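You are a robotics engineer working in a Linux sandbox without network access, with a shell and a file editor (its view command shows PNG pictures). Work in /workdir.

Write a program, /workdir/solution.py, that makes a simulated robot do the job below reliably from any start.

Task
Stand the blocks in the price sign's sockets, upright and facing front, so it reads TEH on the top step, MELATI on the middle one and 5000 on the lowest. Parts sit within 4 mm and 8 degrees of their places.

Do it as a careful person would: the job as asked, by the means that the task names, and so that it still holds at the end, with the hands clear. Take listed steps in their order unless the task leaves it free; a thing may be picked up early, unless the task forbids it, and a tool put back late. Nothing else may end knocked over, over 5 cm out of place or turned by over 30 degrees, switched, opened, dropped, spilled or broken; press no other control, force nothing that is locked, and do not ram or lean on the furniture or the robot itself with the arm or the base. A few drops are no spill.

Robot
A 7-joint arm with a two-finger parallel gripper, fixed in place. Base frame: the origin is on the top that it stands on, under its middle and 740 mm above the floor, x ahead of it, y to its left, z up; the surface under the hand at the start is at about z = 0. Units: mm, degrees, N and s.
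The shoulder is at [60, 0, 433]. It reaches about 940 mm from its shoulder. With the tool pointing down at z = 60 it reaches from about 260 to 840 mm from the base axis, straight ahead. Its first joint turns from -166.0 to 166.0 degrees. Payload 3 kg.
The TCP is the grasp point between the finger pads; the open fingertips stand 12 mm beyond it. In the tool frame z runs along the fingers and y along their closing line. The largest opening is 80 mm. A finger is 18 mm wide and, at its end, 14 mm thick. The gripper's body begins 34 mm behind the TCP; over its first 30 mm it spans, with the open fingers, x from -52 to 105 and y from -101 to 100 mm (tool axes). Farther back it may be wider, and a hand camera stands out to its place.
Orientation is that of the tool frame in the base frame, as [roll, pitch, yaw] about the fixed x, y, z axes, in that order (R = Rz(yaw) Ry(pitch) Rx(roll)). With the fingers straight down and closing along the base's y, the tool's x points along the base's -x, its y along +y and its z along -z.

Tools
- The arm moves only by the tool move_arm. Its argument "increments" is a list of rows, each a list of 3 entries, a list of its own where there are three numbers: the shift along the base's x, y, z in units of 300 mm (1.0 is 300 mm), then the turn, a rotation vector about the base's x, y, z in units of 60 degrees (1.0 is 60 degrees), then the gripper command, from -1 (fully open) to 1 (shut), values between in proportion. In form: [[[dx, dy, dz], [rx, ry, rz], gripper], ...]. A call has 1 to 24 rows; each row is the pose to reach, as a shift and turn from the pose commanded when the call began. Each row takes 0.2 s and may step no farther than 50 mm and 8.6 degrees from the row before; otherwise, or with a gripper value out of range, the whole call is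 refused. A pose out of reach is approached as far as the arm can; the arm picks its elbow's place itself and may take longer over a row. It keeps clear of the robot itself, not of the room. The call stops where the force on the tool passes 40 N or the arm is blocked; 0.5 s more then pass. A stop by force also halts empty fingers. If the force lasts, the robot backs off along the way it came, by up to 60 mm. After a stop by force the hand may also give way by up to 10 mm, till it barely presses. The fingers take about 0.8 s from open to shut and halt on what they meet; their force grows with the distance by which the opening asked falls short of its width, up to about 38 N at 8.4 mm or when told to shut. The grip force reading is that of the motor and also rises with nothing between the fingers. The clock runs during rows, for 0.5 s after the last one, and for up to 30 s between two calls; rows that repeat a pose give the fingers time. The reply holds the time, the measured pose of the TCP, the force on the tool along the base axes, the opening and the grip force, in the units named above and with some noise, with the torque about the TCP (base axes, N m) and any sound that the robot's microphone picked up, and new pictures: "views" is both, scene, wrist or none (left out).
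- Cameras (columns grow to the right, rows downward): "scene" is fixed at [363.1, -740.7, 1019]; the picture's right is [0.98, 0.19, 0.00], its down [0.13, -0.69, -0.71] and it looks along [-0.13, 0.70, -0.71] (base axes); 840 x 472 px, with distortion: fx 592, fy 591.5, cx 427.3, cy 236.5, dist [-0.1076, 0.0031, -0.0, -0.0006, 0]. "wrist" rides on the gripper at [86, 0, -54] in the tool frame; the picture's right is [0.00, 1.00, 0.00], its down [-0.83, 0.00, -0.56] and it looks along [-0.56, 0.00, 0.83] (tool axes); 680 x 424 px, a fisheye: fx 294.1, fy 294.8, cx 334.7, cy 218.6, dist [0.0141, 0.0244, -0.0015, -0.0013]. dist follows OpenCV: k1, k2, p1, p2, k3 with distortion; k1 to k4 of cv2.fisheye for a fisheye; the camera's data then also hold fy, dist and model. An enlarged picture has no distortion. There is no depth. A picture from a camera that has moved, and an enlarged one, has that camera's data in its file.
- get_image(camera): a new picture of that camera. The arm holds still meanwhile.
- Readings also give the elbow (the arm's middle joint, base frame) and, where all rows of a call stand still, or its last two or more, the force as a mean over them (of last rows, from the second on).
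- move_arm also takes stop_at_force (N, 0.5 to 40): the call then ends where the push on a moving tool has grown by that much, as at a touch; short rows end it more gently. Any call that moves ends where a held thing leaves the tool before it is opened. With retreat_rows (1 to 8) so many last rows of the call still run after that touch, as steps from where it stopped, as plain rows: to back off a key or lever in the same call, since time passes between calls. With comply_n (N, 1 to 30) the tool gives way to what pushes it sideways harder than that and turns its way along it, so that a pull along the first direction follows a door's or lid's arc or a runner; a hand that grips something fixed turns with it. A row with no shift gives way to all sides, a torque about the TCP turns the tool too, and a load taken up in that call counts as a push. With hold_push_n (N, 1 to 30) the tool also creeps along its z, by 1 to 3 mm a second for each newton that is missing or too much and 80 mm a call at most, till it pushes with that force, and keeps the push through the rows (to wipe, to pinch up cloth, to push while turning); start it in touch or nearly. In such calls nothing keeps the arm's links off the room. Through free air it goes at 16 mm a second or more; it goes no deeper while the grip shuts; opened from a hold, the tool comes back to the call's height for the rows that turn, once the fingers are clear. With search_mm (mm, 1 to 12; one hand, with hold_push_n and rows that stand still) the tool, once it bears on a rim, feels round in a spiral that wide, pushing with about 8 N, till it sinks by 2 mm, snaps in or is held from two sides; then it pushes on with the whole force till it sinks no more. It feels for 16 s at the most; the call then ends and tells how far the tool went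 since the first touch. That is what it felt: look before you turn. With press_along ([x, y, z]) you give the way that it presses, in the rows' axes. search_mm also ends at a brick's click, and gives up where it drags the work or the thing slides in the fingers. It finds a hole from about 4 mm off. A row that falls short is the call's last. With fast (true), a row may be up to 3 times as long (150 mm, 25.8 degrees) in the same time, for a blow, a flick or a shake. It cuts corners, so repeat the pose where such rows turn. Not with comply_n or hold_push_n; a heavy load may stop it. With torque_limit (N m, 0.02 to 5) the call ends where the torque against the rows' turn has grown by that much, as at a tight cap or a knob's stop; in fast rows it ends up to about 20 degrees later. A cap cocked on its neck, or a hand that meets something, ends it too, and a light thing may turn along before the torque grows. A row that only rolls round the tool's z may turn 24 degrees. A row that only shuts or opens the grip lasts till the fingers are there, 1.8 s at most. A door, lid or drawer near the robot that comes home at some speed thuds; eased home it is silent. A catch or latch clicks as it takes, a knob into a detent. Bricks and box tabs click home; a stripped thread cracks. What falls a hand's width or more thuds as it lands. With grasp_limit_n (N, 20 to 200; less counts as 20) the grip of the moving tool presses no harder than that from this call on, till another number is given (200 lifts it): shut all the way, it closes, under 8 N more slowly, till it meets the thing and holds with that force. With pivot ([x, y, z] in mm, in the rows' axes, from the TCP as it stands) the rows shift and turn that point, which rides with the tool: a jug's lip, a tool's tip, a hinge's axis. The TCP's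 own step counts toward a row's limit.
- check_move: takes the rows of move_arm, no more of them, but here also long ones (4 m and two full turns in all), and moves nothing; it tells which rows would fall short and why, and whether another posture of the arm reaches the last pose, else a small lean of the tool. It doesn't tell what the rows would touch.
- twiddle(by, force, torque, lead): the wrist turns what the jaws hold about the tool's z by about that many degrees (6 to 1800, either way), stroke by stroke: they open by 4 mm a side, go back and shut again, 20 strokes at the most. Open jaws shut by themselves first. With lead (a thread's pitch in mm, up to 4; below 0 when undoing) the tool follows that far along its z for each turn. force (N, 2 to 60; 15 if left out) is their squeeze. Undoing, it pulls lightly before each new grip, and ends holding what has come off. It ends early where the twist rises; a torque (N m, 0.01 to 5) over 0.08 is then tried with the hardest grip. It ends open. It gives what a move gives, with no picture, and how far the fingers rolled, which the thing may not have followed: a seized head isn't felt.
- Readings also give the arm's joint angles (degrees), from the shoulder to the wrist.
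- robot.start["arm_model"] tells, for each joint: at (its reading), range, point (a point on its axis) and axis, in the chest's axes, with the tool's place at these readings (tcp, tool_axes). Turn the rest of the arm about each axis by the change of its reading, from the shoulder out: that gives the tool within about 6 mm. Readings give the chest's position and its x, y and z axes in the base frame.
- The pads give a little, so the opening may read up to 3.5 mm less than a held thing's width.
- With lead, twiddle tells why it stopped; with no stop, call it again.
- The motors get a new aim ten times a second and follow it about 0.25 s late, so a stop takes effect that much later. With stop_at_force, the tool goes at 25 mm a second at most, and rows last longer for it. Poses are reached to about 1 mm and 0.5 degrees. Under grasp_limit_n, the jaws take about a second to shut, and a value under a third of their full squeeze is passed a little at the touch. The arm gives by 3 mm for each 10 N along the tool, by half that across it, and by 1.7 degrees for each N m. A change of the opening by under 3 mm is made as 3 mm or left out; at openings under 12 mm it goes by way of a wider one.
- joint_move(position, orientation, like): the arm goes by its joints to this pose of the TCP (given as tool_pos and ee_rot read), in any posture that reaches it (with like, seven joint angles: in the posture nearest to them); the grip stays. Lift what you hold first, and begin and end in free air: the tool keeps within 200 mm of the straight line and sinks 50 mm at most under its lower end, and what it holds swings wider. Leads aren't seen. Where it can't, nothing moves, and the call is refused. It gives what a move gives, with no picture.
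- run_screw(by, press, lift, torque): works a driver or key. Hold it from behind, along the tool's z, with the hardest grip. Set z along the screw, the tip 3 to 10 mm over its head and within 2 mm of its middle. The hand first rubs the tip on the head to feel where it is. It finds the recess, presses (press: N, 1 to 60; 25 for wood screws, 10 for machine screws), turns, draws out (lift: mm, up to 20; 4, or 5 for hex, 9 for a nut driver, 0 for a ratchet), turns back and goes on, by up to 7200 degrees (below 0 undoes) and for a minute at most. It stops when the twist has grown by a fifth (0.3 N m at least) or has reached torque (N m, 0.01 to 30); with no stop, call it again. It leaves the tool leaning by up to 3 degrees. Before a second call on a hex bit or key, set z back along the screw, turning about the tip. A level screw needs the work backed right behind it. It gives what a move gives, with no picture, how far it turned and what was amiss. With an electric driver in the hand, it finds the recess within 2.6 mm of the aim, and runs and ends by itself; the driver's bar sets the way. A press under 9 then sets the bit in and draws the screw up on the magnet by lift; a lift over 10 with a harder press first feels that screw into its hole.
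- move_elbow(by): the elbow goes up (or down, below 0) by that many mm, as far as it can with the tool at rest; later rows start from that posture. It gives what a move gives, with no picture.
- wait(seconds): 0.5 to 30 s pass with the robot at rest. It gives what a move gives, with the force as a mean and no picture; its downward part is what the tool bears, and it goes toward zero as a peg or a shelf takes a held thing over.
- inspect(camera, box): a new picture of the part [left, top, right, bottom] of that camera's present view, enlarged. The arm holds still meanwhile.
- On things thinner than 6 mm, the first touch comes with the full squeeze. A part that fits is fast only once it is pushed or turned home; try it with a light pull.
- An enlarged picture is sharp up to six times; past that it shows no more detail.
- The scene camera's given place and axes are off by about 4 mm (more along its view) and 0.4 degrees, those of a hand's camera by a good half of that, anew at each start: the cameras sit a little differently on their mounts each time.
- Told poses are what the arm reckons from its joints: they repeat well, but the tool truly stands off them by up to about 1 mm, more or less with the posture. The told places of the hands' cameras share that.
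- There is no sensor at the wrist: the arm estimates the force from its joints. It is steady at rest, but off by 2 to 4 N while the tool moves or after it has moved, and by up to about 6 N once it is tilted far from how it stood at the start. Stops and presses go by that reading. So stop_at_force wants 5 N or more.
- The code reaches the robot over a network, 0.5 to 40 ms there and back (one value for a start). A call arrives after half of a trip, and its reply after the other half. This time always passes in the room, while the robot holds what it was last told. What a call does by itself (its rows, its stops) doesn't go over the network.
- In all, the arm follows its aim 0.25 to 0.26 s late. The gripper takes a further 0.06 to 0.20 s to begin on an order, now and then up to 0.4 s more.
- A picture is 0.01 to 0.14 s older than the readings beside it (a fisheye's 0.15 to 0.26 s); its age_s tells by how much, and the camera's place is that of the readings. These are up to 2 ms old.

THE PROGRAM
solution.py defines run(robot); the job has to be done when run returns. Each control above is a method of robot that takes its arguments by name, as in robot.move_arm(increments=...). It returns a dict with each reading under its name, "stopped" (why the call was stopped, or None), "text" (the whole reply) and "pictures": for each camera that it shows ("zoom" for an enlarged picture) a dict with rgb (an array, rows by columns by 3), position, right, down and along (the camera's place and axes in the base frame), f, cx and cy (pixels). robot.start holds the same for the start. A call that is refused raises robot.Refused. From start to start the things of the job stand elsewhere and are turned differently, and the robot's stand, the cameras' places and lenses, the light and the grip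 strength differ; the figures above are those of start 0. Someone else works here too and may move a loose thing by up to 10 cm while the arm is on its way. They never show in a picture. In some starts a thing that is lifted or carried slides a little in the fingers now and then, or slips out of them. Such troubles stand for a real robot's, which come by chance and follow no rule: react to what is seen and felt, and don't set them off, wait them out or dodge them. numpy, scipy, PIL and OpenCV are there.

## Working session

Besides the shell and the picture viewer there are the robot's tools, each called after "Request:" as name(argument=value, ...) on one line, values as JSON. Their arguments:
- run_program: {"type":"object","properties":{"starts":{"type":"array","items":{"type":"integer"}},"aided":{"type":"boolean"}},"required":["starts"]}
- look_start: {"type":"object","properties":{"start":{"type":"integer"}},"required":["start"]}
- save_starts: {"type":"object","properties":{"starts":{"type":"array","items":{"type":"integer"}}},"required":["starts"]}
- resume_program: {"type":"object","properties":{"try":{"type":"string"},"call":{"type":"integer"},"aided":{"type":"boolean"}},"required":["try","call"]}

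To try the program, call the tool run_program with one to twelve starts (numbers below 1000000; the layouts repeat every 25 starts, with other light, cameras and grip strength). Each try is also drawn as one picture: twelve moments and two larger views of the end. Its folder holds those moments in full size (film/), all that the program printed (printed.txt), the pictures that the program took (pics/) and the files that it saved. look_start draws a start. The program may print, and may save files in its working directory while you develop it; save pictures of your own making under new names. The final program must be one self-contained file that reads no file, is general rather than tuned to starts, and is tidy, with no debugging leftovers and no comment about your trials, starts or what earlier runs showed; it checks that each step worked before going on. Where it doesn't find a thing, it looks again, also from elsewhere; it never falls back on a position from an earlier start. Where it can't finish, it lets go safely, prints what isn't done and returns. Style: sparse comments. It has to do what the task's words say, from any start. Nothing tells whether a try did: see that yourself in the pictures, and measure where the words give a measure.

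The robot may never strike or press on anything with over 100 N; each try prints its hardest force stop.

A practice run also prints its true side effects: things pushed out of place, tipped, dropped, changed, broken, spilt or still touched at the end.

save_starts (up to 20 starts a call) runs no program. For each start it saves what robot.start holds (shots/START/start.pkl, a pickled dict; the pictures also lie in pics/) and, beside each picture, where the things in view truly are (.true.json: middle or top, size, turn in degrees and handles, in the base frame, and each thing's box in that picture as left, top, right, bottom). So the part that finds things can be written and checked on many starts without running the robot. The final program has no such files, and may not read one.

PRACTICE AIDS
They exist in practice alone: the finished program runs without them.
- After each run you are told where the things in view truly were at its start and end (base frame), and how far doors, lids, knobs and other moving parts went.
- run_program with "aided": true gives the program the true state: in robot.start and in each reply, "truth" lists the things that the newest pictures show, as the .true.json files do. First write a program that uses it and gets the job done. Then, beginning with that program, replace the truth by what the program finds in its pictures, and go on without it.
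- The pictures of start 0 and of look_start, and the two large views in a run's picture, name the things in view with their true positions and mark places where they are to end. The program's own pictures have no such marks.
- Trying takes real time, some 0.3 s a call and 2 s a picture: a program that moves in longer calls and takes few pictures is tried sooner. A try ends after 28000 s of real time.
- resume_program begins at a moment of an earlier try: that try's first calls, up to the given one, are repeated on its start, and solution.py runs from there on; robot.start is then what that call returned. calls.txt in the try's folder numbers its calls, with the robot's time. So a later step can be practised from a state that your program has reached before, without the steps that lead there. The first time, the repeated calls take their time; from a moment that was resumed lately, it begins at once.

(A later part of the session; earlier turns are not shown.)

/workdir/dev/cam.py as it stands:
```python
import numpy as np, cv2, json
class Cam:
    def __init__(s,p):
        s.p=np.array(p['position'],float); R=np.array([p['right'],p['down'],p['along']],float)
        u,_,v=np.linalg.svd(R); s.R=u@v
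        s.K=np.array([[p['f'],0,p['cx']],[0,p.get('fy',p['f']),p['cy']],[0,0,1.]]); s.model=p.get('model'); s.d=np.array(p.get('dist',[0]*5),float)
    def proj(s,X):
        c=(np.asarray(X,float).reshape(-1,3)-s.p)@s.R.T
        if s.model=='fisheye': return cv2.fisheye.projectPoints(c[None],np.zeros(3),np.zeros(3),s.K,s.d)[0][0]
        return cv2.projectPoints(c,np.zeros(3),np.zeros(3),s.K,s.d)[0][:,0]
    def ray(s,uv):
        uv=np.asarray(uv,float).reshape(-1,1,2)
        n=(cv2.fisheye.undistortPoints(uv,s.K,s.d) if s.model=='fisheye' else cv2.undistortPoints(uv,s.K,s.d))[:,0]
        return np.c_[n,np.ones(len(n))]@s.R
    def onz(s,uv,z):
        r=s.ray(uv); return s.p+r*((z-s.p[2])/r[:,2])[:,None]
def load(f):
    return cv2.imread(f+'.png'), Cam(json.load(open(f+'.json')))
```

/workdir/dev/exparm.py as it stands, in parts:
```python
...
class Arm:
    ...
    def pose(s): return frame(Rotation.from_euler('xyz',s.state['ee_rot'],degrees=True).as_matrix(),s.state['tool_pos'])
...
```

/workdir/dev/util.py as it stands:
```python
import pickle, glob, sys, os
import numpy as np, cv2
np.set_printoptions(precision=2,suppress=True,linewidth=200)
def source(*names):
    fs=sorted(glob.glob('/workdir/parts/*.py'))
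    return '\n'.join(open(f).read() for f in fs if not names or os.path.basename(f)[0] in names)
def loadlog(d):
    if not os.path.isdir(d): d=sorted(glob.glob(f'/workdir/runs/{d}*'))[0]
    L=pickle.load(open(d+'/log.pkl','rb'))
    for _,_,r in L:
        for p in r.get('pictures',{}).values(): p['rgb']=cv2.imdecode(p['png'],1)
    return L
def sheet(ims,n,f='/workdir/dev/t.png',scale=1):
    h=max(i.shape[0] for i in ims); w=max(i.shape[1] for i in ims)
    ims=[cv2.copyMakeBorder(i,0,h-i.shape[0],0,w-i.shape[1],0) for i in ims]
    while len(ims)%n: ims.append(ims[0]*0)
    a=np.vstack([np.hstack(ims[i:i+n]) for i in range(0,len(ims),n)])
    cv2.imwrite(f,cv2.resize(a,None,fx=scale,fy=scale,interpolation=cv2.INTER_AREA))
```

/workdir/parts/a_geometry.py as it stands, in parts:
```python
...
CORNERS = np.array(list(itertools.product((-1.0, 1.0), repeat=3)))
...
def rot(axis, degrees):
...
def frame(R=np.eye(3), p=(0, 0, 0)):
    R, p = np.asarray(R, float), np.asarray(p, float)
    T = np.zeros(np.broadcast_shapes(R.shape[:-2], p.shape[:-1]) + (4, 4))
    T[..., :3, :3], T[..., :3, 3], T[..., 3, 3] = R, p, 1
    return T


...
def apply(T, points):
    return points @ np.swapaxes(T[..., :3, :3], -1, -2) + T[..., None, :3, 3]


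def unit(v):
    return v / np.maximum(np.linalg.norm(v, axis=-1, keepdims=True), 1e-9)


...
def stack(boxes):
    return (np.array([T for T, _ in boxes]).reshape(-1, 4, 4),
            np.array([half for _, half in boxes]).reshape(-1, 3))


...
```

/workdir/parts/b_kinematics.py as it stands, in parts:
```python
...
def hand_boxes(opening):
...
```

Request:
run_program(starts=[27,46,34,42,31], aided=true)

```text
start 27: the program ran to its end; ended at 247 s after 237 calls; force stops 0; side effects: none; picture: runs/016_start27/film.png
truly, at the start (base frame, mm): stepped sign stand middle [487.0, 58.0, 45.0], turned -135.0 degrees; letter block middle [274.0, -89.0, 31.0], turned -134.0 degrees; letter block middle [622.0, 273.0, 31.0], turned -142.0 degrees; letter block middle [375.0, -106.0, 31.0], turned -134.0 degrees; letter block middle [720.0, 242.0, 31.0], turned -142.0 degrees; letter block middle [255.0, -232.0, 31.0], turned -134.0 degrees; letter block middle [713.0, 345.0, 31.0], turned -142.0 degrees; letter block middle [234.0, -132.0, 31.0], turned -134.0 degrees; letter block middle [629.0, 171.0, 31.0], turned -142.0 degrees; letter block middle [335.0, -148.0, 31.0], turned -134.0 degrees; number block middle [766.0, 278.0, 31.0], turned -142.0 degrees; number block middle [668.0, 309.0, 31.0], turned -142.0 degrees; number block middle [194.0, -174.0, 31.0], turned -134.0 degrees; number block middle [675.0, 206.0, 31.0], turned -142.0 degrees; teal letter tray middle [673.0, 256.0, 7.0], turned -142.0 degrees
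truly, at the end (base frame, mm): stepped sign stand middle [487.0, 58.0, 45.0], turned -135.0 degrees; letter block middle [543.0, 55.0, 105.0], turned -135.0 degrees; letter block middle [521.0, 104.0, 73.0], turned -134.0 degrees; letter block middle [490.0, 2.0, 105.0], turned -135.0 degrees; letter block middle [548.0, 131.0, 73.0], turned -135.0 degrees; letter block middle [516.0, 29.0, 105.0], turned -135.0 degrees; letter block middle [494.0, 77.0, 73.0], turned -135.0 degrees; letter block middle [468.0, 50.0, 73.0], turned -135.0 degrees; letter block middle [441.0, 24.0, 73.0], turned -135.0 degrees; letter block middle [414.0, -3.0, 73.0], turned -135.0 degrees; number block middle [485.0, 139.0, 41.0], turned -135.0 degrees; number block middle [433.0, 86.0, 41.0], turned -135.0 degrees; number block middle [459.0, 113.0, 41.0], turned -135.0 degrees; blue letter tray middle [286.0, -141.0, 7.0], turned -134.0 degrees; teal letter tray middle [673.0, 256.0, 7.0], turned -142.0 degrees
== socket 0 5 side -1 0 call 27
  in hand [-0.27 -0.13  0.5 ] 0 15.8 
== socket 1 0 side -1 0 call 45
  in hand [-0.18  0.67  0.6 ] 1 15.8 
== socket 2 0 side -1 0 call 62
  in hand [0.07 1.02 0.5 ] 0 15.8 
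no plan 3
== socket 4 M side -1 0 call 79
  in hand [-0.05  0.1  -0.2 ] 0 15.8 
== socket 5 E side -1 0 call 97
  in hand [ 0.5   1.25 -0.1 ] 0 15.8 
   [111] move_arm t=113.3 STOPPED: stopped in row 6: the force on the tool changed by as much as was asked; the commanded pose now lies on the row's line, as far along as the tool got []
   [112] move_arm t=116.0 STOPPED: stopped in row 2: it sank and bears again, or is held from two sides; the commanded pose is now the measured one []
  search [-1.35 -0.66 -2.2  -0.21 -0.21  0.6 ]
== socket 6 L side -1 0 call 115
  in hand [-0.2   0.64 -1.  ] 0 15.8 
== socket 7 A side -1 10 call 132
  in hand [-1.05  0.14 -0.1 ] 1 15.8 
== socket 8 T side -1 10 call 150
  in hand [-0.5   0.15  0.3 ] 0 15.8 
== socket 9 I side -1 0 call 167
  in hand [-0.93  0.03 -0.1 ] 0 15.8 
== socket 10 T side -1 0 call 184
  in hand [-1.05  0.3  -0.4 ] 0 15.8 
== socket 11 E side -1 0 call 201
  in hand [-1.27  0.03 -0.3 ] 0 15.8 
== socket 12 H side -1 0 call 218
  in hand [-0.17  0.23  1.1 ] 0 15.8 
real 441 s, cpu 7 s

start 46: the program ran to its end; ended at 246 s after 239 calls; force stops 0; side effects: none; picture: runs/016_start46/film.png
truly, at the start (base frame, mm): stepped sign stand middle [396.0, -299.0, 45.0], turned -175.0 degrees; letter block middle [116.0, -240.0, 31.0], turned -161.0 degrees; letter block middle [680.0, -262.0, 31.0], turned 177.0 degrees; letter block middle [199.0, -301.0, 31.0], turned -161.0 degrees; letter block middle [734.0, -350.0, 31.0], turned 177.0 degrees; letter block middle [34.0, -359.0, 31.0], turned -161.0 degrees; letter block middle [796.0, -268.0, 31.0], turned 177.0 degrees; letter block middle [61.0, -259.0, 31.0], turned -161.0 degrees; letter block middle [618.0, -344.0,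 31.0], turned 177.0 degrees; letter block middle [144.0, -320.0, 31.0], turned -161.0 degrees; number block middle [792.0, -352.0, 31.0], turned 177.0 degrees; number block middle [738.0, -265.0, 31.0], turned 177.0 degrees; number block middle [6.0, -279.0, 31.0], turned -161.0 degrees; number block middle [676.0, -347.0, 31.0], turned 177.0 degrees; blue letter tray middle [103.0, -292.0, 7.0], turned -161.0 degrees
truly, at the end (base frame, mm): stepped sign stand middle [396.0, -299.0, 45.0], turned -175.0 degrees; letter block middle [437.0, -337.0, 105.0], turned -175.0 degrees; letter block middle [452.0, -286.0, 73.0], turned -174.0 degrees; letter block middle [361.0, -344.0, 105.0], turned -175.0 degrees; letter block middle [490.0, -283.0, 73.0], turned -175.0 degrees; letter block middle [399.0, -340.0, 105.0], turned -175.0 degrees; letter block middle [414.0, -289.0, 73.0], turned -175.0 degrees; letter block middle [377.0, -293.0, 73.0], turned -175.0 degrees; letter block middle [338.0, -296.0, 73.0], turned -174.0 degrees; letter block middle [300.0, -299.0, 73.0], turned -175.0 degrees; number block middle [792.0, -352.0, 31.0], turned 177.0 degrees; number block middle [372.0, -243.0, 41.0], turned -175.0 degrees; number block middle [334.0, -246.0, 41.0], turned -175.0 degrees; number block middle [410.0, -240.0, 41.0], turned -175.0 degrees; blue letter tray middle [103.0, -292.0, 7.0], turned -161.0 degrees; teal letter tray middle [707.0, -308.0, 7.0], turned 177.0 degrees
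no plan 0
== socket 1 0 side -1 0 call 28
  in hand [ 0.61  0.64 -0.2 ] 1 15.6 
== socket 2 0 side -1 0 call 45
  in hand [ 0.12  0.43 -0.9 ] 0 15.6 
== socket 3 0 side -1 0 call 63
  in hand [ 0.89 -0.03  0.6 ] 1 16.0 
== socket 4 M side -1 0 call 80
  in hand [ 0.83  0.71 -0.1 ] 1 15.6 
== socket 5 E side -1 0 call 98
  in hand [ 0.57  0.42 -0.9 ] 0 15.6 
== socket 6 L side -1 -10 call 115
  in hand [ 0.64  0.4  -0.5 ] 0 16.0 
== socket 7 A side -1 0 call 132
   REFUSED joint_move it found no way there; nothing moved
  in hand [1.83 0.88 0.2 ] 0 16.0 
== socket 8 T side -1 0 call 152
  in hand [ 0.25  0.71 -0.6 ] 0 15.6 
== socket 9 I side -1 0 call 169
  in hand [-0.59  0.73  0.6 ] 0 16.0 
== socket 10 T side -1 -10 call 186
  in hand [1.97 0.06 1.  ] 0 16.0 
== socket 11 E side -1 0 call 204
  in hand [-0.87  0.74  1.  ] 1 16.0 
== socket 12 H side -1 0 call 220
  in hand [-1.16  0.5   0.6 ] 1 16.0 
real 436 s, cpu 7 s

start 34: the program ran to its end; ended at 241 s after 222 calls; force stops 0; side effects: none; picture: runs/016_start34/film.png
truly, at the start (base frame, mm): stepped sign stand middle [571.0, 116.0, 45.0], turned 126.0 degrees; letter block middle [322.0, 41.0, 31.0], turned -122.0 degrees; letter block middle [663.0, 371.0, 31.0], turned -154.0 degrees; letter block middle [425.0, 45.0, 31.0], turned -122.0 degrees; letter block middle [753.0, 320.0, 31.0], turned -154.0 degrees; letter block middle [332.0, -102.0, 31.0], turned -122.0 degrees; letter block middle [767.0, 422.0, 31.0], turned -154.0 degrees; letter block middle [291.0, -8.0, 31.0], turned -122.0 degrees; letter block middle [649.0, 269.0, 31.0], turned -154.0 degrees; letter block middle [394.0, -4.0, 31.0], turned -122.0 degrees; number block middle [805.0, 345.0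, 31.0], turned -154.0 degrees; number block middle [715.0, 396.0, 31.0], turned -154.0 degrees; number block middle [260.0, -57.0, 31.0], turned -122.0 degrees; number block middle [701.0, 294.0, 31.0], turned -154.0 degrees; blue letter tray middle [345.0, -7.0, 7.0], turned -122.0 degrees
truly, at the end (base frame, mm): stepped sign stand middle [571.0, 116.0, 45.0], turned 126.0 degrees; letter block middle [560.0, 61.0, 105.0], turned 126.0 degrees; letter block middle [611.0, 75.0, 73.0], turned 126.0 degrees; letter block middle [515.0, 121.0, 105.0], turned 126.0 degrees; letter block middle [634.0, 44.0, 73.0], turned 126.0 degrees; letter block middle [537.0, 91.0, 105.0], turned 126.0 degrees; letter block middle [589.0, 106.0, 73.0], turned 126.0 degrees; letter block middle [566.0, 136.0, 73.0], turned 126.0 degrees; letter block middle [544.0, 167.0, 73.0], turned 126.0 degrees; letter block middle [522.0, 197.0, 73.0], turned 126.0 degrees; number block middle [805.0, 345.0, 31.0], turned -154.0 degrees; number block middle [607.0, 166.0, 41.0], turned 126.0 degrees; number block middle [260.0, -57.0, 31.0], turned -122.0 degrees; number block middle [630.0, 134.0, 41.0], turned 126.0 degrees; blue letter tray middle [345.0, -7.0, 7.0], turned -122.0 degrees; teal letter tray middle [709.0, 343.0, 7.0], turned -154.0 degrees
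no plan 0
== socket 1 0 side -1 0 call 28
  in hand [ 0.26 -0.57 -0.1 ] 0 15.8 
== socket 2 0 side -1 0 call 45
  in hand [0.25 0.59 0.1 ] 0 15.8 
no plan 3
== socket 4 M side -1 0 call 62
  in hand [ 0.25 -0.19  0.2 ] 0 15.8 
== socket 5 E side -1 0 call 78
  in hand [ 0.29  0.66 -0.7 ] 0 15.5 
== socket 6 L side -1 -20 call 94
  in hand [-0.28  0.64 -0.1 ] 0 15.8 
== socket 7 A side -1 0 call 111
   REFUSED joint_move it found no way there; nothing moved
  in hand [ 0.13 -0.08  0.2 ] 0 15.8 
== socket 8 T side -1 0 call 131
  in hand [ 0.05  0.51 -0.5 ] 1 15.5 
== socket 9 I side -1 0 call 147
  in hand [ 0.94 -0.21  0.2 ] 0 15.8 
   [161] move_arm t=173.2 STOPPED: stopped in row 6: the force on the tool changed by as much as was asked; the commanded pose now lies on the row's line, as far along as the tool got []
   [162] move_arm t=175.8 STOPPED: stopped in row 2: it sank and bears again, or is held from two sides; the commanded pose is now the measured one []
  search [-0.03 -0.26 -2.5  -0.06  0.08 -0.4 ]
== socket 10 T side -1 0 call 165
   REFUSED joint_move it found no way there; nothing moved
  in hand [ 0.47 -0.14  0.7 ] 0 15.8 
== socket 11 E side -1 0 call 184
  in hand [ 0.42 -0.03 -2.1 ] 0 15.5 !! SLID
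== socket 12 H side -1 0 call 202
  in hand [ 1.04  0.17 -0.6 ] 1 15.5 
real 435 s, cpu 7 s

start 42: the program ran to its end; ended at 217 s after 203 calls; force stops 0; side effects: none; picture: runs/016_start42/film.png
truly, at the start (base frame, mm): stepped sign stand middle [302.0, 294.0, 45.0], turned -83.0 degrees; letter block middle [255.0, 42.0, 31.0], turned -90.0 degrees; letter block middle [251.0, 575.0, 31.0], turned -90.0 degrees; letter block middle [340.0, 100.0, 31.0], turned -90.0 degrees; letter block middle [336.0, 634.0, 31.0], turned -90.0 degrees; letter block middle [340.0, -74.0, 31.0], turned -90.0 degrees; letter block middle [250.0, 691.0, 31.0], turned -90.0 degrees; letter block middle [255.0, -16.0, 31.0], turned -90.0 degrees; letter block middle [337.0, 518.0, 31.0], turned -90.0 degrees; letter block middle [340.0, 42.0, 31.0], turned -90.0 degrees; number block middle [335.0, 692.0, 31.0], turned -90.0 degrees; number block middle [251.0, 633.0, 31.0], turned -90.0 degrees; number block middle [255.0, -74.0, 31.0], turned -90.0 degrees; number block middle [336.0, 576.0, 31.0], turned -90.0 degrees; teal letter tray middle [296.0, 604.0, 7.0], turned -90.0 degrees
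truly, at the end (base frame, mm): stepped sign stand middle [302.0, 294.0, 45.0], turned -83.0 degrees; letter block middle [255.0, 42.0, 31.0], turned -90.0 degrees; letter block middle [287.0, 349.0, 73.0], turned -83.0 degrees; letter block middle [348.0, 262.0, 105.0], turned -83.0 degrees; letter block middle [282.0, 387.0, 73.0], turned -83.0 degrees; letter block middle [344.0, 299.0, 105.0], turned -83.0 degrees; letter block middle [292.0, 311.0, 73.0], turned -83.0 degrees; letter block middle [255.0, -16.0, 31.0], turned -90.0 degrees; letter block middle [301.0, 237.0, 73.0], turned -83.0 degrees; letter block middle [307.0, 198.0, 73.0], turned -83.0 degrees; number block middle [238.0, 343.0, 41.0], turned -83.0 degrees; number block middle [247.0, 268.0, 41.0], turned -83.0 degrees; number block middle [255.0, -74.0, 31.0], turned -90.0 degrees; number block middle [242.0, 305.0, 41.0], turned -83.0 degrees; blue letter tray middle [300.0, 13.0, 7.0], turned -90.0 degrees; teal letter tray middle [296.0, 604.0, 7.0], turned -89.0 degrees
== socket 0 5 side -1 0 call 28
  in hand [ 0.55 -0.2   0.6 ] 0 15.9 
== socket 1 0 side -1 0 call 46
  in hand [-0.1  -0.04  0.6 ] 0 15.9 
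== socket 2 0 side -1 0 call 64
  in hand [-0.2   0.01  0.7 ] 0 15.9 
no plan 3
== socket 4 M side -1 0 call 82
  in hand [-0.56 -0.48  0.3 ] 0 15.9 
== socket 5 E side -1 0 call 100
  in hand [ 0.38 -0.21 -0.3 ] 1 15.9 
== socket 6 L side -1 0 call 117
  in hand [-0.89 -1.01  0.1 ] 1 15.9 
no plan 7
== socket 8 T side -1 0 call 134
  in hand [ 0.   -0.64  1.3 ] 0 15.9 
== socket 9 I side -1 0 call 151
  in hand [ 0.1 -0.5  0.2] 0 15.9 
no plan 10
== socket 11 E side -1 0 call 168
  in hand [ 0.15 -0.72 -0.  ] 0 15.9 
== socket 12 H side -1 0 call 184
  in hand [ 0.31  0.01 -0.4 ] 1 15.9 
real 390 s, cpu 7 s

start 31: the program ran to its end; ended at 277 s after 261 calls; force stops 0; side effects: none; picture: runs/016_start31/film.png
truly, at the start (base frame, mm): stepped sign stand middle [309.0, 199.0, 45.0], turned -85.0 degrees; letter block middle [256.0, -79.0, 31.0], turned -86.0 degrees; letter block middle [291.0, 470.0, 31.0], turned -87.0 degrees; letter block middle [337.0, -15.0, 31.0], turned -86.0 degrees; letter block middle [373.0, 533.0, 31.0], turned -87.0 degrees; letter block middle [350.0, -188.0, 31.0], turned -86.0 degrees; letter block middle [285.0, 586.0, 31.0], turned -87.0 degrees; letter block middle [261.0, -137.0, 31.0], turned -86.0 degrees; letter block middle [380.0, 417.0, 31.0], turned -87.0 degrees; letter block middle [341.0, -72.0, 31.0], turned -86.0 degrees; number block middle [370.0, 591.0, 31.0], turned -87.0 degrees; number block middle [288.0, 528.0, 31.0], turned -87.0 degrees; number block middle [265.0, -194.0, 31.0], turned -86.0 degrees; number block middle [376.0, 475.0, 31.0], turned -87.0 degrees; blue letter tray middle [303.0, -104.0, 7.0], turned -86.0 degrees
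truly, at the end (base frame, mm): stepped sign stand middle [309.0, 199.0, 45.0], turned -85.0 degrees; letter block middle [348.0, 241.0, 105.0], turned -85.0 degrees; letter block middle [297.0, 256.0, 73.0], turned -85.0 degrees; letter block middle [353.0, 165.0, 105.0], turned -85.0 degrees; letter block middle [293.0, 293.0, 73.0], turned -85.0 degrees; letter block middle [350.0, 202.0, 105.0], turned -85.0 degrees; letter block middle [299.0, 218.0, 73.0], turned -85.0 degrees; letter block middle [302.0, 180.0, 73.0], turned -85.0 degrees; letter block middle [306.0, 142.0, 73.0], turned -85.0 degrees; letter block middle [341.0, -75.0, 31.0], turned -87.0 degrees; number block middle [246.0, 252.0, 41.0], turned -85.0 degrees; number block middle [253.0, 176.0, 41.0], turned -85.0 degrees; number block middle [256.0, 138.0, 41.0], turned -85.0 degrees; number block middle [250.0, 214.0, 41.0], turned -85.0 degrees; blue letter tray middle [303.0, -104.0, 7.0], turned -86.0 degrees; teal letter tray middle [335.0, 502.0, 7.0], turned -87.0 degrees
== socket 0 5 side -1 0 call 28
  in hand [ 0.03  0.89 -0.1 ] 0 15.8 
== socket 1 0 side -1 0 call 46
  in hand [-0.38  0.04 -0.5 ] 1 15.1 
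== socket 2 0 side -1 0 call 64
   REFUSED joint_move it found no way there; nothing moved
  in hand [ 0.5   0.24 -0.5 ] 1 15.5 
== socket 3 0 side -1 0 call 85
  in hand [ 0.26  0.63 -0.4 ] 1 15.5 
== socket 4 M side -1 0 call 102
  in hand [ 0.4  -0.24 -0.6 ] 0 15.1 
== socket 5 E side -1 0 call 120
  in hand [ 0.2 -0.2  0.6] 0 15.8 
== socket 6 L side -1 0 call 137
  in hand [-0.44 -0.1  -0.3 ] 1 15.5 
== socket 7 A side -1 0 call 154
  in hand [-0.4   0.44  0.1 ] 0 15.8 
== socket 8 T side -1 0 call 171
   REFUSED joint_move it found no way there; nothing moved
   REFUSED joint_move it found no way there; nothing moved
  in hand [ 0.18  0.07 -0.  ] 0 15.8 
== socket 9 I side -1 0 call 192
   [199] move_arm t=211.8 STOPPED: stopped in row 5: the held thing left the tool; the commanded pose is now the measured one []
!! LOST 205 216.0
!! lost t 218.5 call 207 block I [341.17 -72.28  41.  ] -86 -> [341.0, -75.0, 31.0] -87.0 0
== socket 10 T side -1 -10 call 207
   REFUSED joint_move it found no way there; nothing moved
  in hand [ 0.52 -0.03  0.5 ] 1 15.8 
== socket 11 E side -1 0 call 226
  in hand [-0.15 -0.29 -0.9 ] 1 15.5 
== socket 12 H side -1 10 call 242
  in hand [-0.5 -0.2  0.5] 0 15.8 
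real 504 s, cpu 9 s
```

```bash
cd /workdir && python - <<'EOF'
import sys; sys.path.insert(0,'dev')
from util import *
ims=[]
for d in ['015_start33','016_start27','016_start46','016_start34','016_start42','016_start31']:
    L=loadlog(d); g=lambda t:[r for n,kw,r in L if r.get('tag')==t]
    row=[g('survey')[1],g('hover')[6],g('over')[7],g('placed')[-1]]
    ims+=[r['pictures']['wrist']['rgb'][...,::-1] for r in row]
sheet(ims,4,scale=0.72)
EOF
```

```text
(no output)
```

View /workdir/dev/t.png

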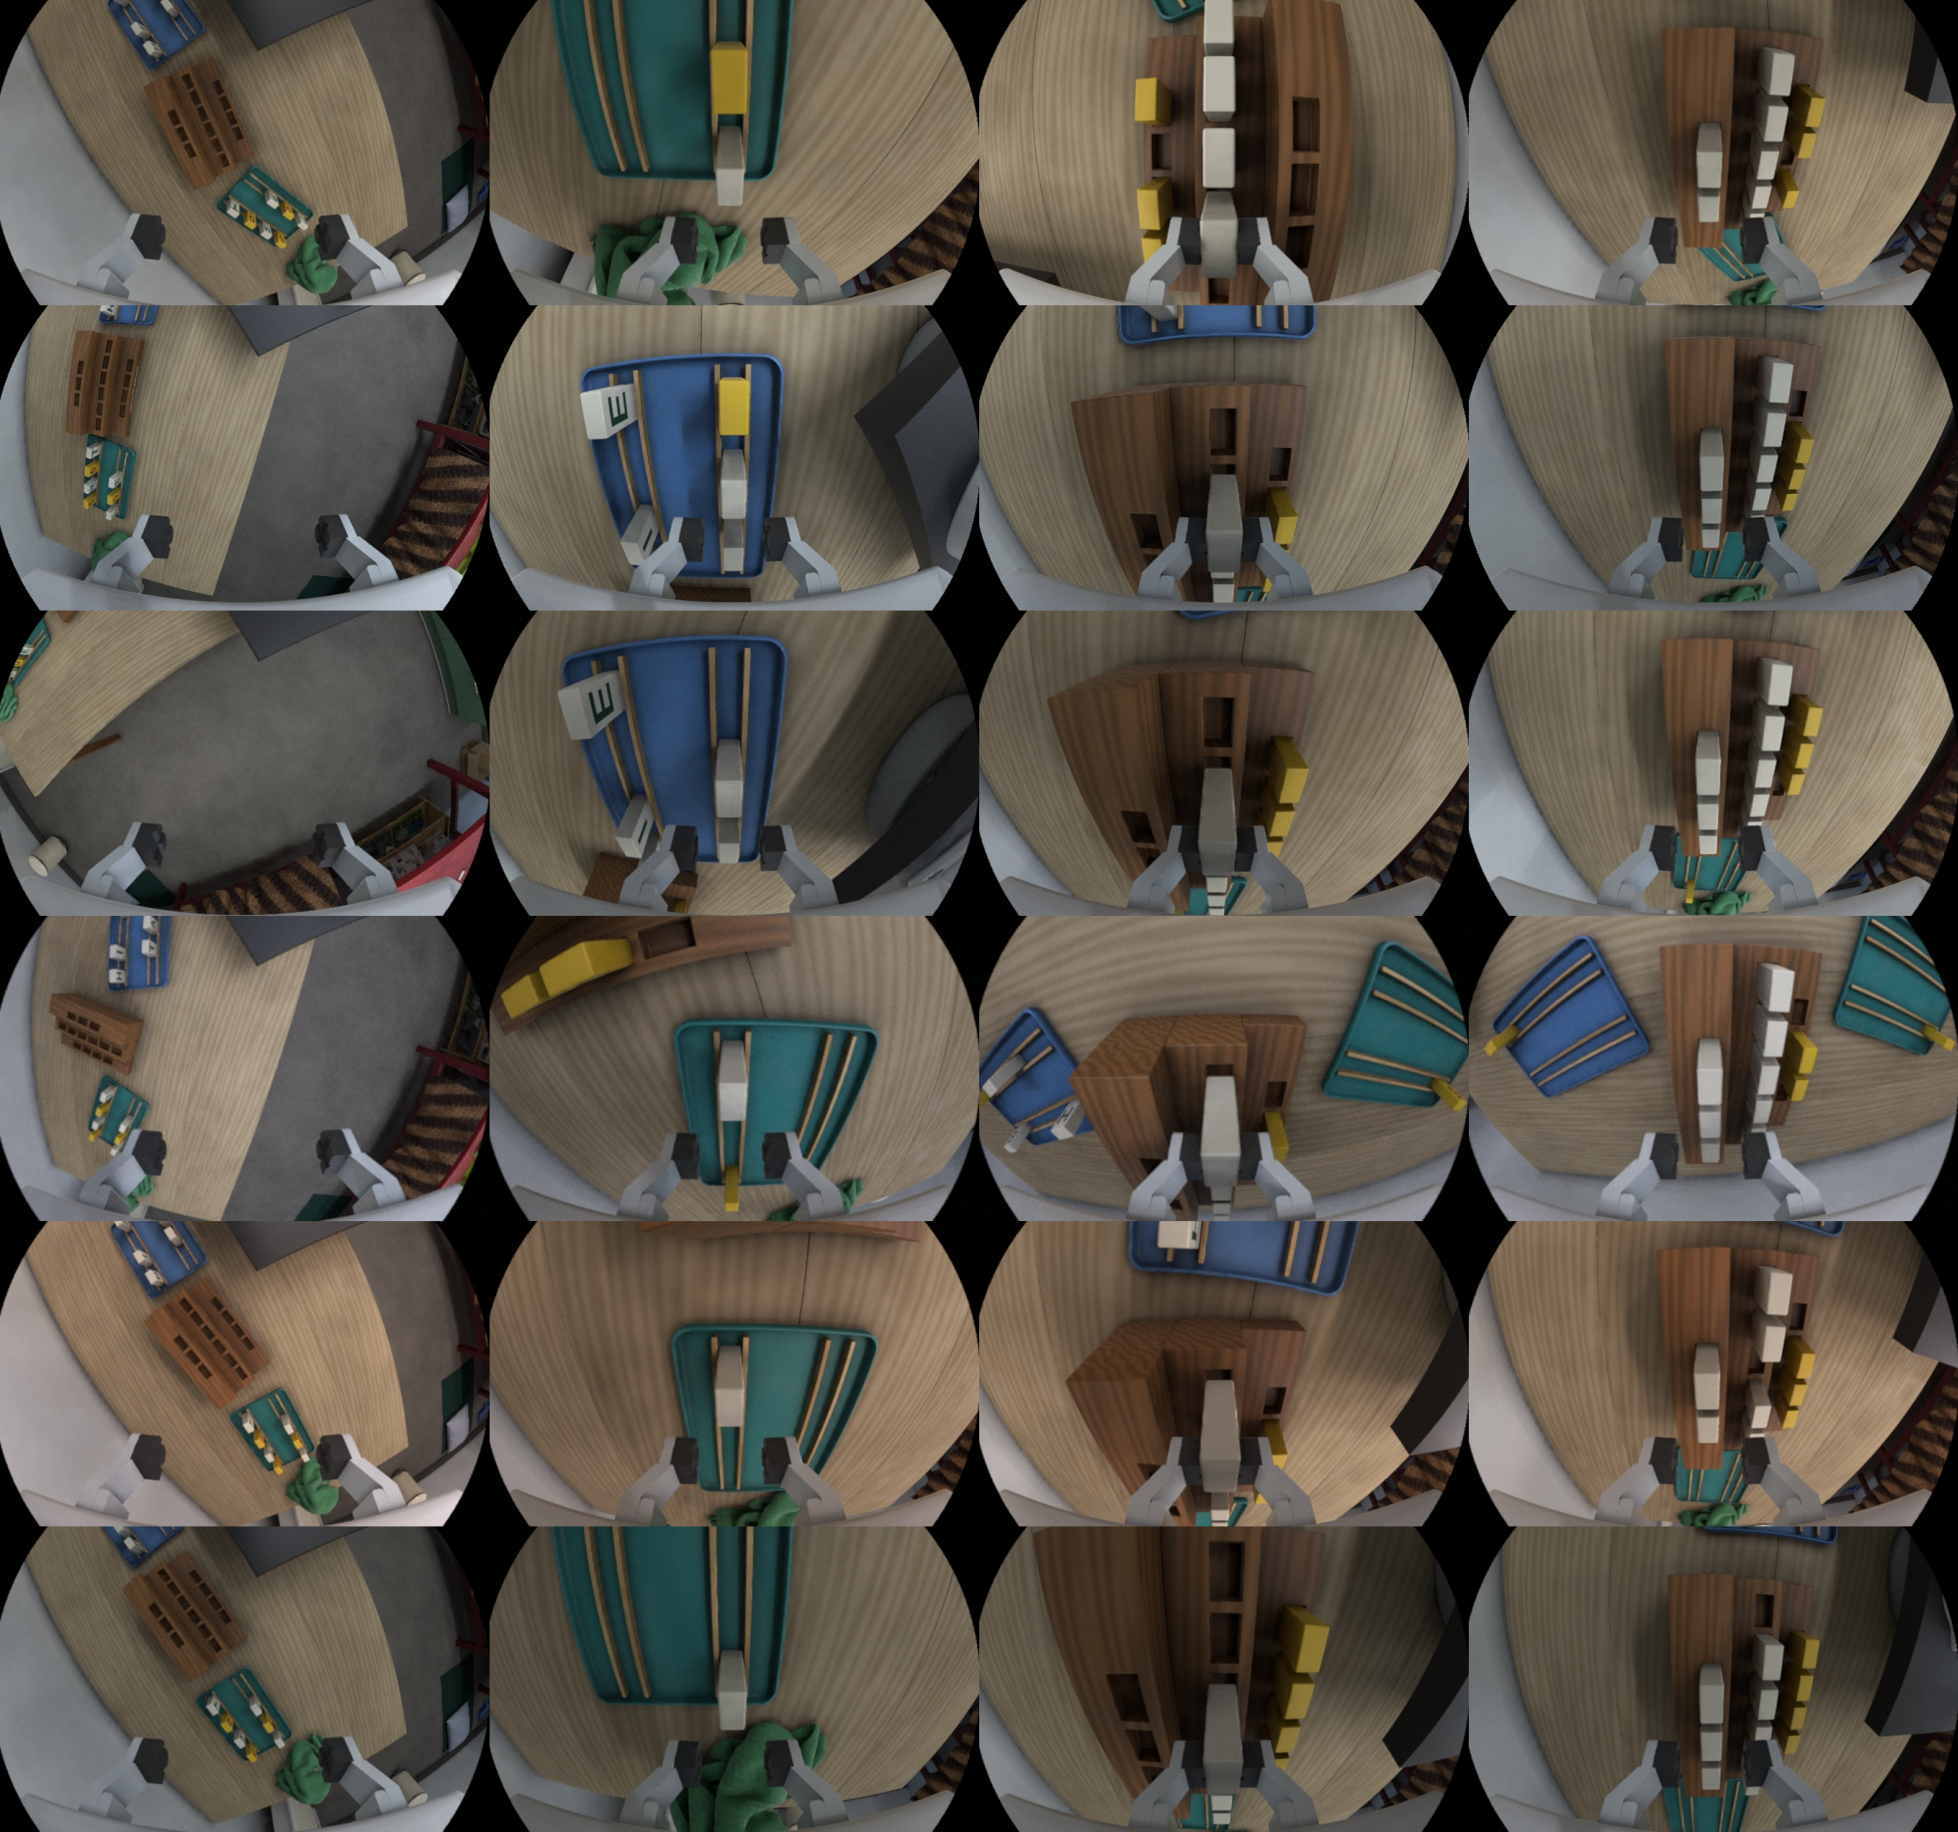

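```bash
cd /workdir && cat > dev/col.py <<'EOF'
import sys; sys.path.insert(0,'/workdir/dev')
from util import *
from cam import Cam
exec(source('a'))
out=[]
for d in ['007','015_start33','016_start27','016_start46','016_start34','016_start42','016_start31']:
    L=loadlog(d); S={k:[] for k in 'table palm white yellow stand teal blue shirt'.split()}
    for n,kw,r in L:
        if 'wrist' not in r.get('pictures',{}) or 'truth' not in r: continue
        p=r['pictures']['wrist']; c=Cam(p); im=cv2.GaussianBlur(p['rgb'].astype(np.float32),(0,0),1)+4
        F=np.dstack([np.log(im[...,0]/im[...,1]),np.log(im[...,2]/im[...,1]),np.log(im[...,1])])
        def add(k,P):
            uv=c.proj(P).round().astype(int); ok=(uv[:,0]>60)&(uv[:,0]<620)&(uv[:,1]>0)&(uv[:,1]<285); S[k]+=list(F[uv[ok,1],uv[ok,0]])
        S['palm']+=list(F[412:422:3,200:480:20].reshape(-1,3))
        for t in r['truth']:
            T=frame(rot(2,t.get('yaw',0)),t['centre'])
            if 'block' in t['name'] and np.linalg.norm(T[:3,3]-c.p)<330: add('white' if 'letter' in t['name'] else 'yellow',apply(T,CORNERS*[9,3,20]))
            if 'stand' in t['name']:
                add('stand',apply(T,np.array([[x,y,z] for x in (-110,-80,80,110) for y,z in ((-50,-19),(50,45),(65,45))])))
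                add('table',apply(T,np.array([[x,y,-45] for x in (-50,0,50) for y in (-130,-110,200)])))
            if 'tray' in t['name']: add(t['name'][:4],apply(T,np.array([[x,0,-3] for x in (-90,-30,30,90)])))
            if 'shirt' in t['name']: add('shirt',apply(T,CORNERS*15))
    S={k:np.array(v) for k,v in S.items()}; ref=np.median(S['table'],0)
    print(d,'table',ref)
    for k,v in S.items():
        if len(v): print('   %-7s'%k,*[np.percentile(v[:,i]-ref[i],[10,50,90]) for i in range(3)])
    out.append({k:v-ref for k,v in S.items() if len(v)})
import matplotlib; matplotlib.use('Agg'); import matplotlib.pyplot as P
P.figure(figsize=(12,10))
for o in out:
    for k,col in zip(S,'orange gray black gold brown cyan blue green'.split()):
        if k in o: P.plot(o[k][:,0],o[k][:,1],'.',color=col,ms=2)
P.grid(); P.savefig('dev/t.png')
EOF
python dev/col.py
```

```text
007 table [ 0.14 -0.23  4.52]
   table   [-0.02  0.    0.01] [-0.02  0.    0.02] [-0.3   0.    0.21]
   palm    [-0.61 -0.13 -0.  ] [-0.11  0.17  0.23] [-0.33  0.05  0.48]
   white   [-0.13 -0.09 -0.08] [0.05 0.13 0.15] [-0.17  0.44  0.69]
   yellow  [0.04 0.08 0.13] [-1.13 -0.94 -0.75] [-0.52 -0.09  0.44]
   stand   [0.15 0.2  0.22] [-0.24 -0.17 -0.05] [-0.49 -0.31 -0.16]
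   teal    [-0.86 -0.79 -0.65] [0.17 0.18 0.2 ] [-0.17 -0.03  0.05]
   blue    [-0.49 -0.48 -0.45] [0.52 0.53 0.54] [-0.22 -0.16 -0.1 ]
   shirt   [-0.63 -0.61 -0.56] [-0.14 -0.12 -0.08] [0.   0.12 0.25]
015_start33 table [ 0.12 -0.21  4.71]
   table   [-0.01 -0.    0.01] [-0.01 -0.    0.02] [-0.14  0.    0.12]
   palm    [-0.54 -0.12 -0.  ] [-0.13  0.13  0.22] [-0.48 -0.07  0.31]
   white   [-0.11 -0.1  -0.01] [0.04 0.13 0.14] [-0.74  0.08  0.44]
   yellow  [0.04 0.07 0.26] [-1.06 -0.79 -0.55] [-1.34 -0.28  0.31]
   stand   [0.12 0.2  0.22] [-0.21 -0.15 -0.01] [-0.76 -0.53 -0.4 ]
   teal    [-0.85 -0.77 -0.58] [0.18 0.19 0.21] [-0.42 -0.25 -0.08]
   blue    [-0.49 -0.48 -0.42] [0.52 0.54 0.55] [-0.5  -0.35 -0.27]
   shirt   [-0.64 -0.61 -0.54] [-0.13 -0.13 -0.08] [-0.32 -0.11 -0.  ]
016_start27 table [ 0.07 -0.17  4.77]
   table   [-0.01  0.    0.01] [-0.01  0.    0.02] [-0.17  0.    0.15]
   palm    [-0.12 -0.09 -0.06] [0.13 0.18 0.21] [-0.27 -0.1   0.13]
   white   [-0.1  -0.09  0.02] [0.03 0.13 0.14] [-0.95  0.17  0.43]
   yellow  [0.05 0.07 0.25] [-1.03 -0.77 -0.56] [-1.36 -0.01  0.31]
   stand   [0.11 0.2  0.22] [-0.2  -0.14  0.03] [-0.73 -0.54 -0.37]
   teal    [-0.91 -0.82 -0.65] [0.18 0.2  0.21] [-0.29 -0.23 -0.04]
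   blue    [-0.5  -0.46 -0.43] [0.52 0.54 0.56] [-0.33 -0.28 -0.19]
   shirt   [-0.62 -0.59 -0.52] [-0.13 -0.11 -0.06] [-0.35 -0.14 -0.03]
016_start46 table [ 0.1  -0.19  4.75]
   table   [-0.02  0.    0.02] [-0.02  0.    0.02] [-0.14  0.    0.12]
   palm    [-0.54 -0.1  -0.01] [-0.1   0.14  0.21] [-0.49 -0.09  0.21]
   white   [-0.12 -0.1  -0.03] [0.06 0.13 0.15] [-0.69  0.19  0.48]
   yellow  [0.04 0.06 0.21] [-1.05 -0.75 -0.49] [-1.15 -0.02  0.35]
   stand   [0.11 0.19 0.21] [-0.19 -0.12  0.02] [-0.69 -0.46 -0.28]
   teal    [-0.89 -0.82 -0.72] [0.17 0.19 0.21] [-0.37 -0.26 -0.11]
   blue    [-0.5  -0.47 -0.36] [0.49 0.54 0.56] [-0.46 -0.3  -0.17]
   shirt   [-0.66 -0.63 -0.51] [-0.13 -0.08 -0.05] [-0.37 -0.13  0.  ]
016_start34 table [ 0.1  -0.14  4.57]
   table   [-0.77  0.    0.02] [-0.03  0.    0.41] [-0.27  0.    0.2 ]
   palm    [-0.13 -0.12 -0.  ] [-0.01  0.18  0.2 ] [-0.33  0.15  0.38]
   white   [-0.1  -0.09 -0.03] [0.08 0.12 0.13] [-0.37  0.33  0.66]
   yellow  [0.05 0.08 0.17] [-1.05 -0.89 -0.7 ] [-0.91  0.16  0.48]
   stand   [0.15 0.2  0.23] [-0.21 -0.15 -0.04] [-0.43 -0.23 -0.05]
   teal    [-0.94 -0.86 -0.78] [0.18 0.19 0.2 ] [-0.06  0.03  0.11]
   blue    [-0.5  -0.48 -0.36] [0.48 0.54 0.55] [-0.18 -0.1   0.04]
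   shirt   [-0.59 -0.52 -0.5 ] [-0.15 -0.09 -0.04] [-0.33 -0.01  0.12]
016_start42 table [ 0.19 -0.24  4.72]
   table   [-0.02 -0.    0.01] [-0.01 -0.    0.02] [-0.16  0.    0.16]
   palm    [-0.61 -0.13 -0.02] [-0.13  0.15  0.23] [-0.58 -0.13  0.3 ]
   white   [-0.12 -0.1  -0.01] [0.05 0.14 0.16] [-0.57  0.17  0.5 ]
   yellow  [0.04 0.07 0.25] [-1.05 -0.81 -0.54] [-1.31 -0.25  0.32]
   stand   [0.13 0.2  0.22] [-0.19 -0.14  0.02] [-0.62 -0.44 -0.31]
   teal    [-0.86 -0.8  -0.68] [0.19 0.2  0.22] [-0.28 -0.18 -0.08]
   blue    [-0.49 -0.45 -0.42] [0.53 0.54 0.56] [-0.34 -0.26 -0.16]
   shirt   [-0.63 -0.61 -0.57] [-0.12 -0.1  -0.07] [-0.14 -0.03  0.03]
016_start31 table [ 0.1  -0.19  4.35]
   table   [-0.01  0.    0.02] [-0.05  0.    0.01] [-0.32  0.    0.23]
   palm    [-0.6 -0.1 -0. ] [-0.14  0.13  0.21] [-0.37  0.04  0.44]
   white   [-0.1  -0.09  0.03] [0.02 0.13 0.14] [-0.77  0.33  0.63]
   yellow  [0.05 0.08 0.3 ] [-1.06 -0.77 -0.54] [-1.42 -0.01  0.47]
   stand   [0.1  0.2  0.23] [-0.21 -0.14  0.03] [-0.53 -0.33 -0.16]
   teal    [-0.88 -0.8  -0.65] [0.18 0.19 0.21] [-0.15 -0.06  0.08]
   blue    [-0.51 -0.49 -0.42] [0.53 0.55 0.56] [-0.25 -0.08  0.13]
   shirt   [-0.63 -0.62 -0.57] [-0.14 -0.13 -0.09] [0.05 0.18 0.22]Traceback (most recent call last):
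  File "/workdir/dev/col.py", line 28, in <module>
    import matplotlib; matplotlib.use('Agg'); import matplotlib.pyplot as P
    ^^^^^^^^^^^^^^^^^
ModuleNotFoundError: No module named 'matplotlib'
```

```bash
cd /workdir && cat > parts/c_vision.py <<'EOF'


# ---------------------------------------------------------------- pictures

# Materials by log(R/G) and log(B/G), counted from the table's own values, and their spread.
MATERIALS = {"table": (0.0, 0.0, 0.06), "white": (-0.09, 0.12, 0.07), "yellow": (0.1, -0.85, 0.2),
             "stand": (0.19, -0.13, 0.07), "teal": (-0.78, 0.19, 0.15), "blue": (-0.46, 0.52, 0.13),
             "cloth": (-0.58, -0.11, 0.1)}
TABLE_TINT = np.array([0.12, -0.2])


def chroma(rgb):
    smooth = cv2.GaussianBlur(rgb.astype(np.float32), (0, 0), 0.9) + 4
    return np.log(smooth[..., [0, 2]] / smooth[..., 1:2])


def table_tint(pictures):
    """The most common tint near that of light wood: it gives the camera's colour cast."""
    tints = np.vstack([chroma(picture["rgb"])[::4, ::4].reshape(-1, 2) for picture in pictures])
    tint = TABLE_TINT
    for radius in (0.13, 0.1, 0.07, 0.05, 0.05):
        near = np.linalg.norm(tints - tint, axis=1) < radius
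        tint = np.median(tints[near], axis=0) if near.any() else tint
    return tint


def told_pose(picture):
    axes = np.array([picture["right"], picture["down"], picture["along"]]).T
    return frame(Rotation.from_matrix(axes).as_matrix(), picture["position"])


class View:
    """A picture of the hand camera, with its geometry and the material of each pixel."""

    def __init__(self, picture, pose, tint, hand):
        self.pose, self.hand = pose, hand
        self.f = np.array([picture["f"], picture.get("fy", picture["f"])])
        self.centre = np.array([picture["cx"], picture["cy"]])
        self.lens = np.r_[picture["dist"][::-1], 1] if picture.get("model") == "fisheye" else None
        self.rgb = picture["rgb"].astype(np.float32)
        tints = chroma(self.rgb) - tint
        self.offness = {name: (np.hypot(tints[..., 0] - a, tints[..., 1] - b) / spread).astype(np.float32)
                        for name, (a, b, spread) in MATERIALS.items()}
        self.best = np.minimum(np.min(list(self.offness.values()), axis=0), 2.5)
        self.valid = np.ones(self.rgb.shape[:2], np.uint8)
        if self.lens is not None:
            rows, columns = np.indices(self.valid.shape)
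            self.valid[np.hypot(columns - self.centre[0], rows - self.centre[1]) > 0.475 * columns.shape[1]] = 0
        self.valid[self.cover(hand, 2) > 0] = 0

    @property
    def eye(self):
        return self.pose[:3, 3]

    def project(self, points):
        p = (points - self.eye) @ self.pose[:3, :3]
        if self.lens is None:
            return p[..., :2] / np.maximum(p[..., 2:], 1.0) * self.f + self.centre
        angle = np.minimum(np.arctan2(np.hypot(p[..., :1], p[..., 1:2]), p[..., 2:]), 1.45)
        return unit(p[..., :2]) * angle * np.polyval(self.lens, angle ** 2) * self.f + self.centre

    def rays(self, pixels):
        p = (pixels - self.centre) / self.f
        if self.lens is not None:
            angles = np.linspace(0, 1.45, 300)
            radius = np.linalg.norm(p, axis=-1, keepdims=True)
            p = unit(p) * np.tan(np.interp(radius, angles * np.polyval(self.lens, angles ** 2), angles))
        return unit(np.concatenate([p, np.ones_like(p[..., :1])], -1) @ self.pose[:3, :3].T)

    def at_height(self, pixels, z):
        rays = self.rays(pixels)
        return self.eye + rays * ((z - self.eye[2]) / np.minimum(rays[..., 2], -0.05))[..., None]

    def read(self, image, points):
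        """The image's values where these points show; 0 outside."""
        pixels = np.clip(np.rint(self.project(points)) + 1, 0, np.array(image.shape[1::-1]) + 1).astype(int)
        return cv2.copyMakeBorder(image, 1, 1, 1, 1, cv2.BORDER_CONSTANT)[pixels[..., 1], pixels[..., 0]]

    def mask(self, material):
        return ((self.offness[material] <= self.best) & (self.valid > 0)).astype(np.uint8)

    def cover(self, boxes, margin):
        """Mask of the pixels that these boxes take up."""
        mask = np.zeros(self.rgb.shape[:2], np.uint8)
        for T, half in boxes:
            points = apply(T, BOX_EDGES * (half + margin))
            points = points[(points - self.eye) @ self.pose[:3, 2] > 5]
            if len(points) > 2:
                for part in np.array_split(points[np.argsort(points @ T[:3, half.argmax()])], 1):
                    cv2.fillConvexPoly(mask, cv2.convexHull(np.rint(self.project(part)).astype(np.int32)), 1)
        return mask


def sample(image, pixels):
    pixels = pixels.astype(np.float32)
    return cv2.remap(image, pixels[..., 0], pixels[..., 1], cv2.INTER_LINEAR, borderMode=cv2.BORDER_REPLICATE)


def hidden(points, eye, boxes, margin=0.0):
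    """Whether one of the boxes stands between each point and the eye."""
    T, half = stack(boxes)
    start = np.einsum("kij,nki->nkj", T[:, :3, :3], points[:, None] - T[:, :3, 3])
    way = np.einsum("kij,ni->nkj", T[:, :3, :3], eye - points) + 1e-9
    a, b = (-half - margin - start) / way, (half + margin - start) / way
    return (np.maximum(np.minimum(a, b).max(-1), 0) < np.minimum(np.maximum(a, b).min(-1), 1)).any(1)
EOF
cat > dev/vt.py <<'EOF'
import sys; sys.path.insert(0,'/workdir/dev')
from util import *
exec(source('a','b'))
BOX_EDGES=np.array([np.roll([t,a,b],k) for k in range(3) for a in(-1,1) for b in (-1,1) for t in np.linspace(-1,1,7)])
exec(source('c'))
RUNS=['007','015_start33','016_start27','016_start46','016_start34','016_start42','016_start31']
def toolpose(s): return frame(Rotation.from_euler('xyz',s['ee_rot'],degrees=True).as_matrix(),s['tool_pos'])
def mk(r,tint,fix=np.eye(4)):
    p=list(r['pictures'].values())[0]; T=toolpose(r['state'])
    v=View(p,told_pose(p)@fix,tint,[(T@B,h) for B,h in hand_boxes(r['state']['grip_width'])[:5]]); v.tool=T; v.r=r
    return v
def tagged(L,t): return [r for n,kw,r in L if r.get('tag')==t]
COL={'table':(90,140,170),'white':(255,255,255),'yellow':(0,255,255),'stand':(20,60,140),'teal':(130,130,0),'blue':(255,60,0),'cloth':(0,200,0)}
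def classes(v):
    o=np.zeros(v.rgb.shape,np.uint8)
    for k,c in COL.items(): o[v.mask(k)>0]=c
    o[v.valid==0]=(v.rgb[...,::-1][v.valid==0]*[1,.5,1]).astype(np.uint8)
    return o
EOF
python - <<'EOF'
import sys; sys.path.insert(0,'dev')
from vt import *
ims=[]
for d in RUNS[1:]:
    L=loadlog(d); tint=table_tint([r['pictures']['wrist'] for r in tagged(L,'survey')]); print(tint)
    for r in (tagged(L,'survey')[0],tagged(L,'blue letter tray')[0],tagged(L,'hover')[6],tagged(L,'over')[7]): ims.append(classes(mk(r,tint)))
sheet(ims,4,scale=.72)
print({k:v for k,v in r['pictures']['wrist'].items() if k not in('rgb','png')})
print({k:v for k,v in tagged(L,'overzoom')[0]['pictures']['zoom'].items() if k not in('rgb','png')})
EOF
```

```text
[ 0.11 -0.21]
[ 0.07 -0.16]
[ 0.09 -0.19]
[ 0.1  -0.14]
[ 0.18 -0.23]
[ 0.1  -0.19]
{'position': array([311.1,  94.1, 170.6]), 'right': array([-1.  , -0.09, -0.  ]), 'down': array([-0.08,  0.82,  0.56]), 'along': array([-0.05,  0.56, -0.83]), 'f': 294.1, 'cx': 334.7, 'cy': 218.6, 'fy': 294.8, 'dist': array([ 0.01,  0.02, -0.  , -0.  ]), 'model': 'fisheye', 'age_s': 0.183}
{'position': array([253.4, 165.5, 138.4]), 'right': array([-1.  , -0.09, -0.  ]), 'down': array([-0.07,  0.82,  0.56]), 'along': array([-0.05,  0.56, -0.83]), 'f': 605.4, 'cx': 339.1, 'cy': 294.9, 'age_s': 0.184}
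```

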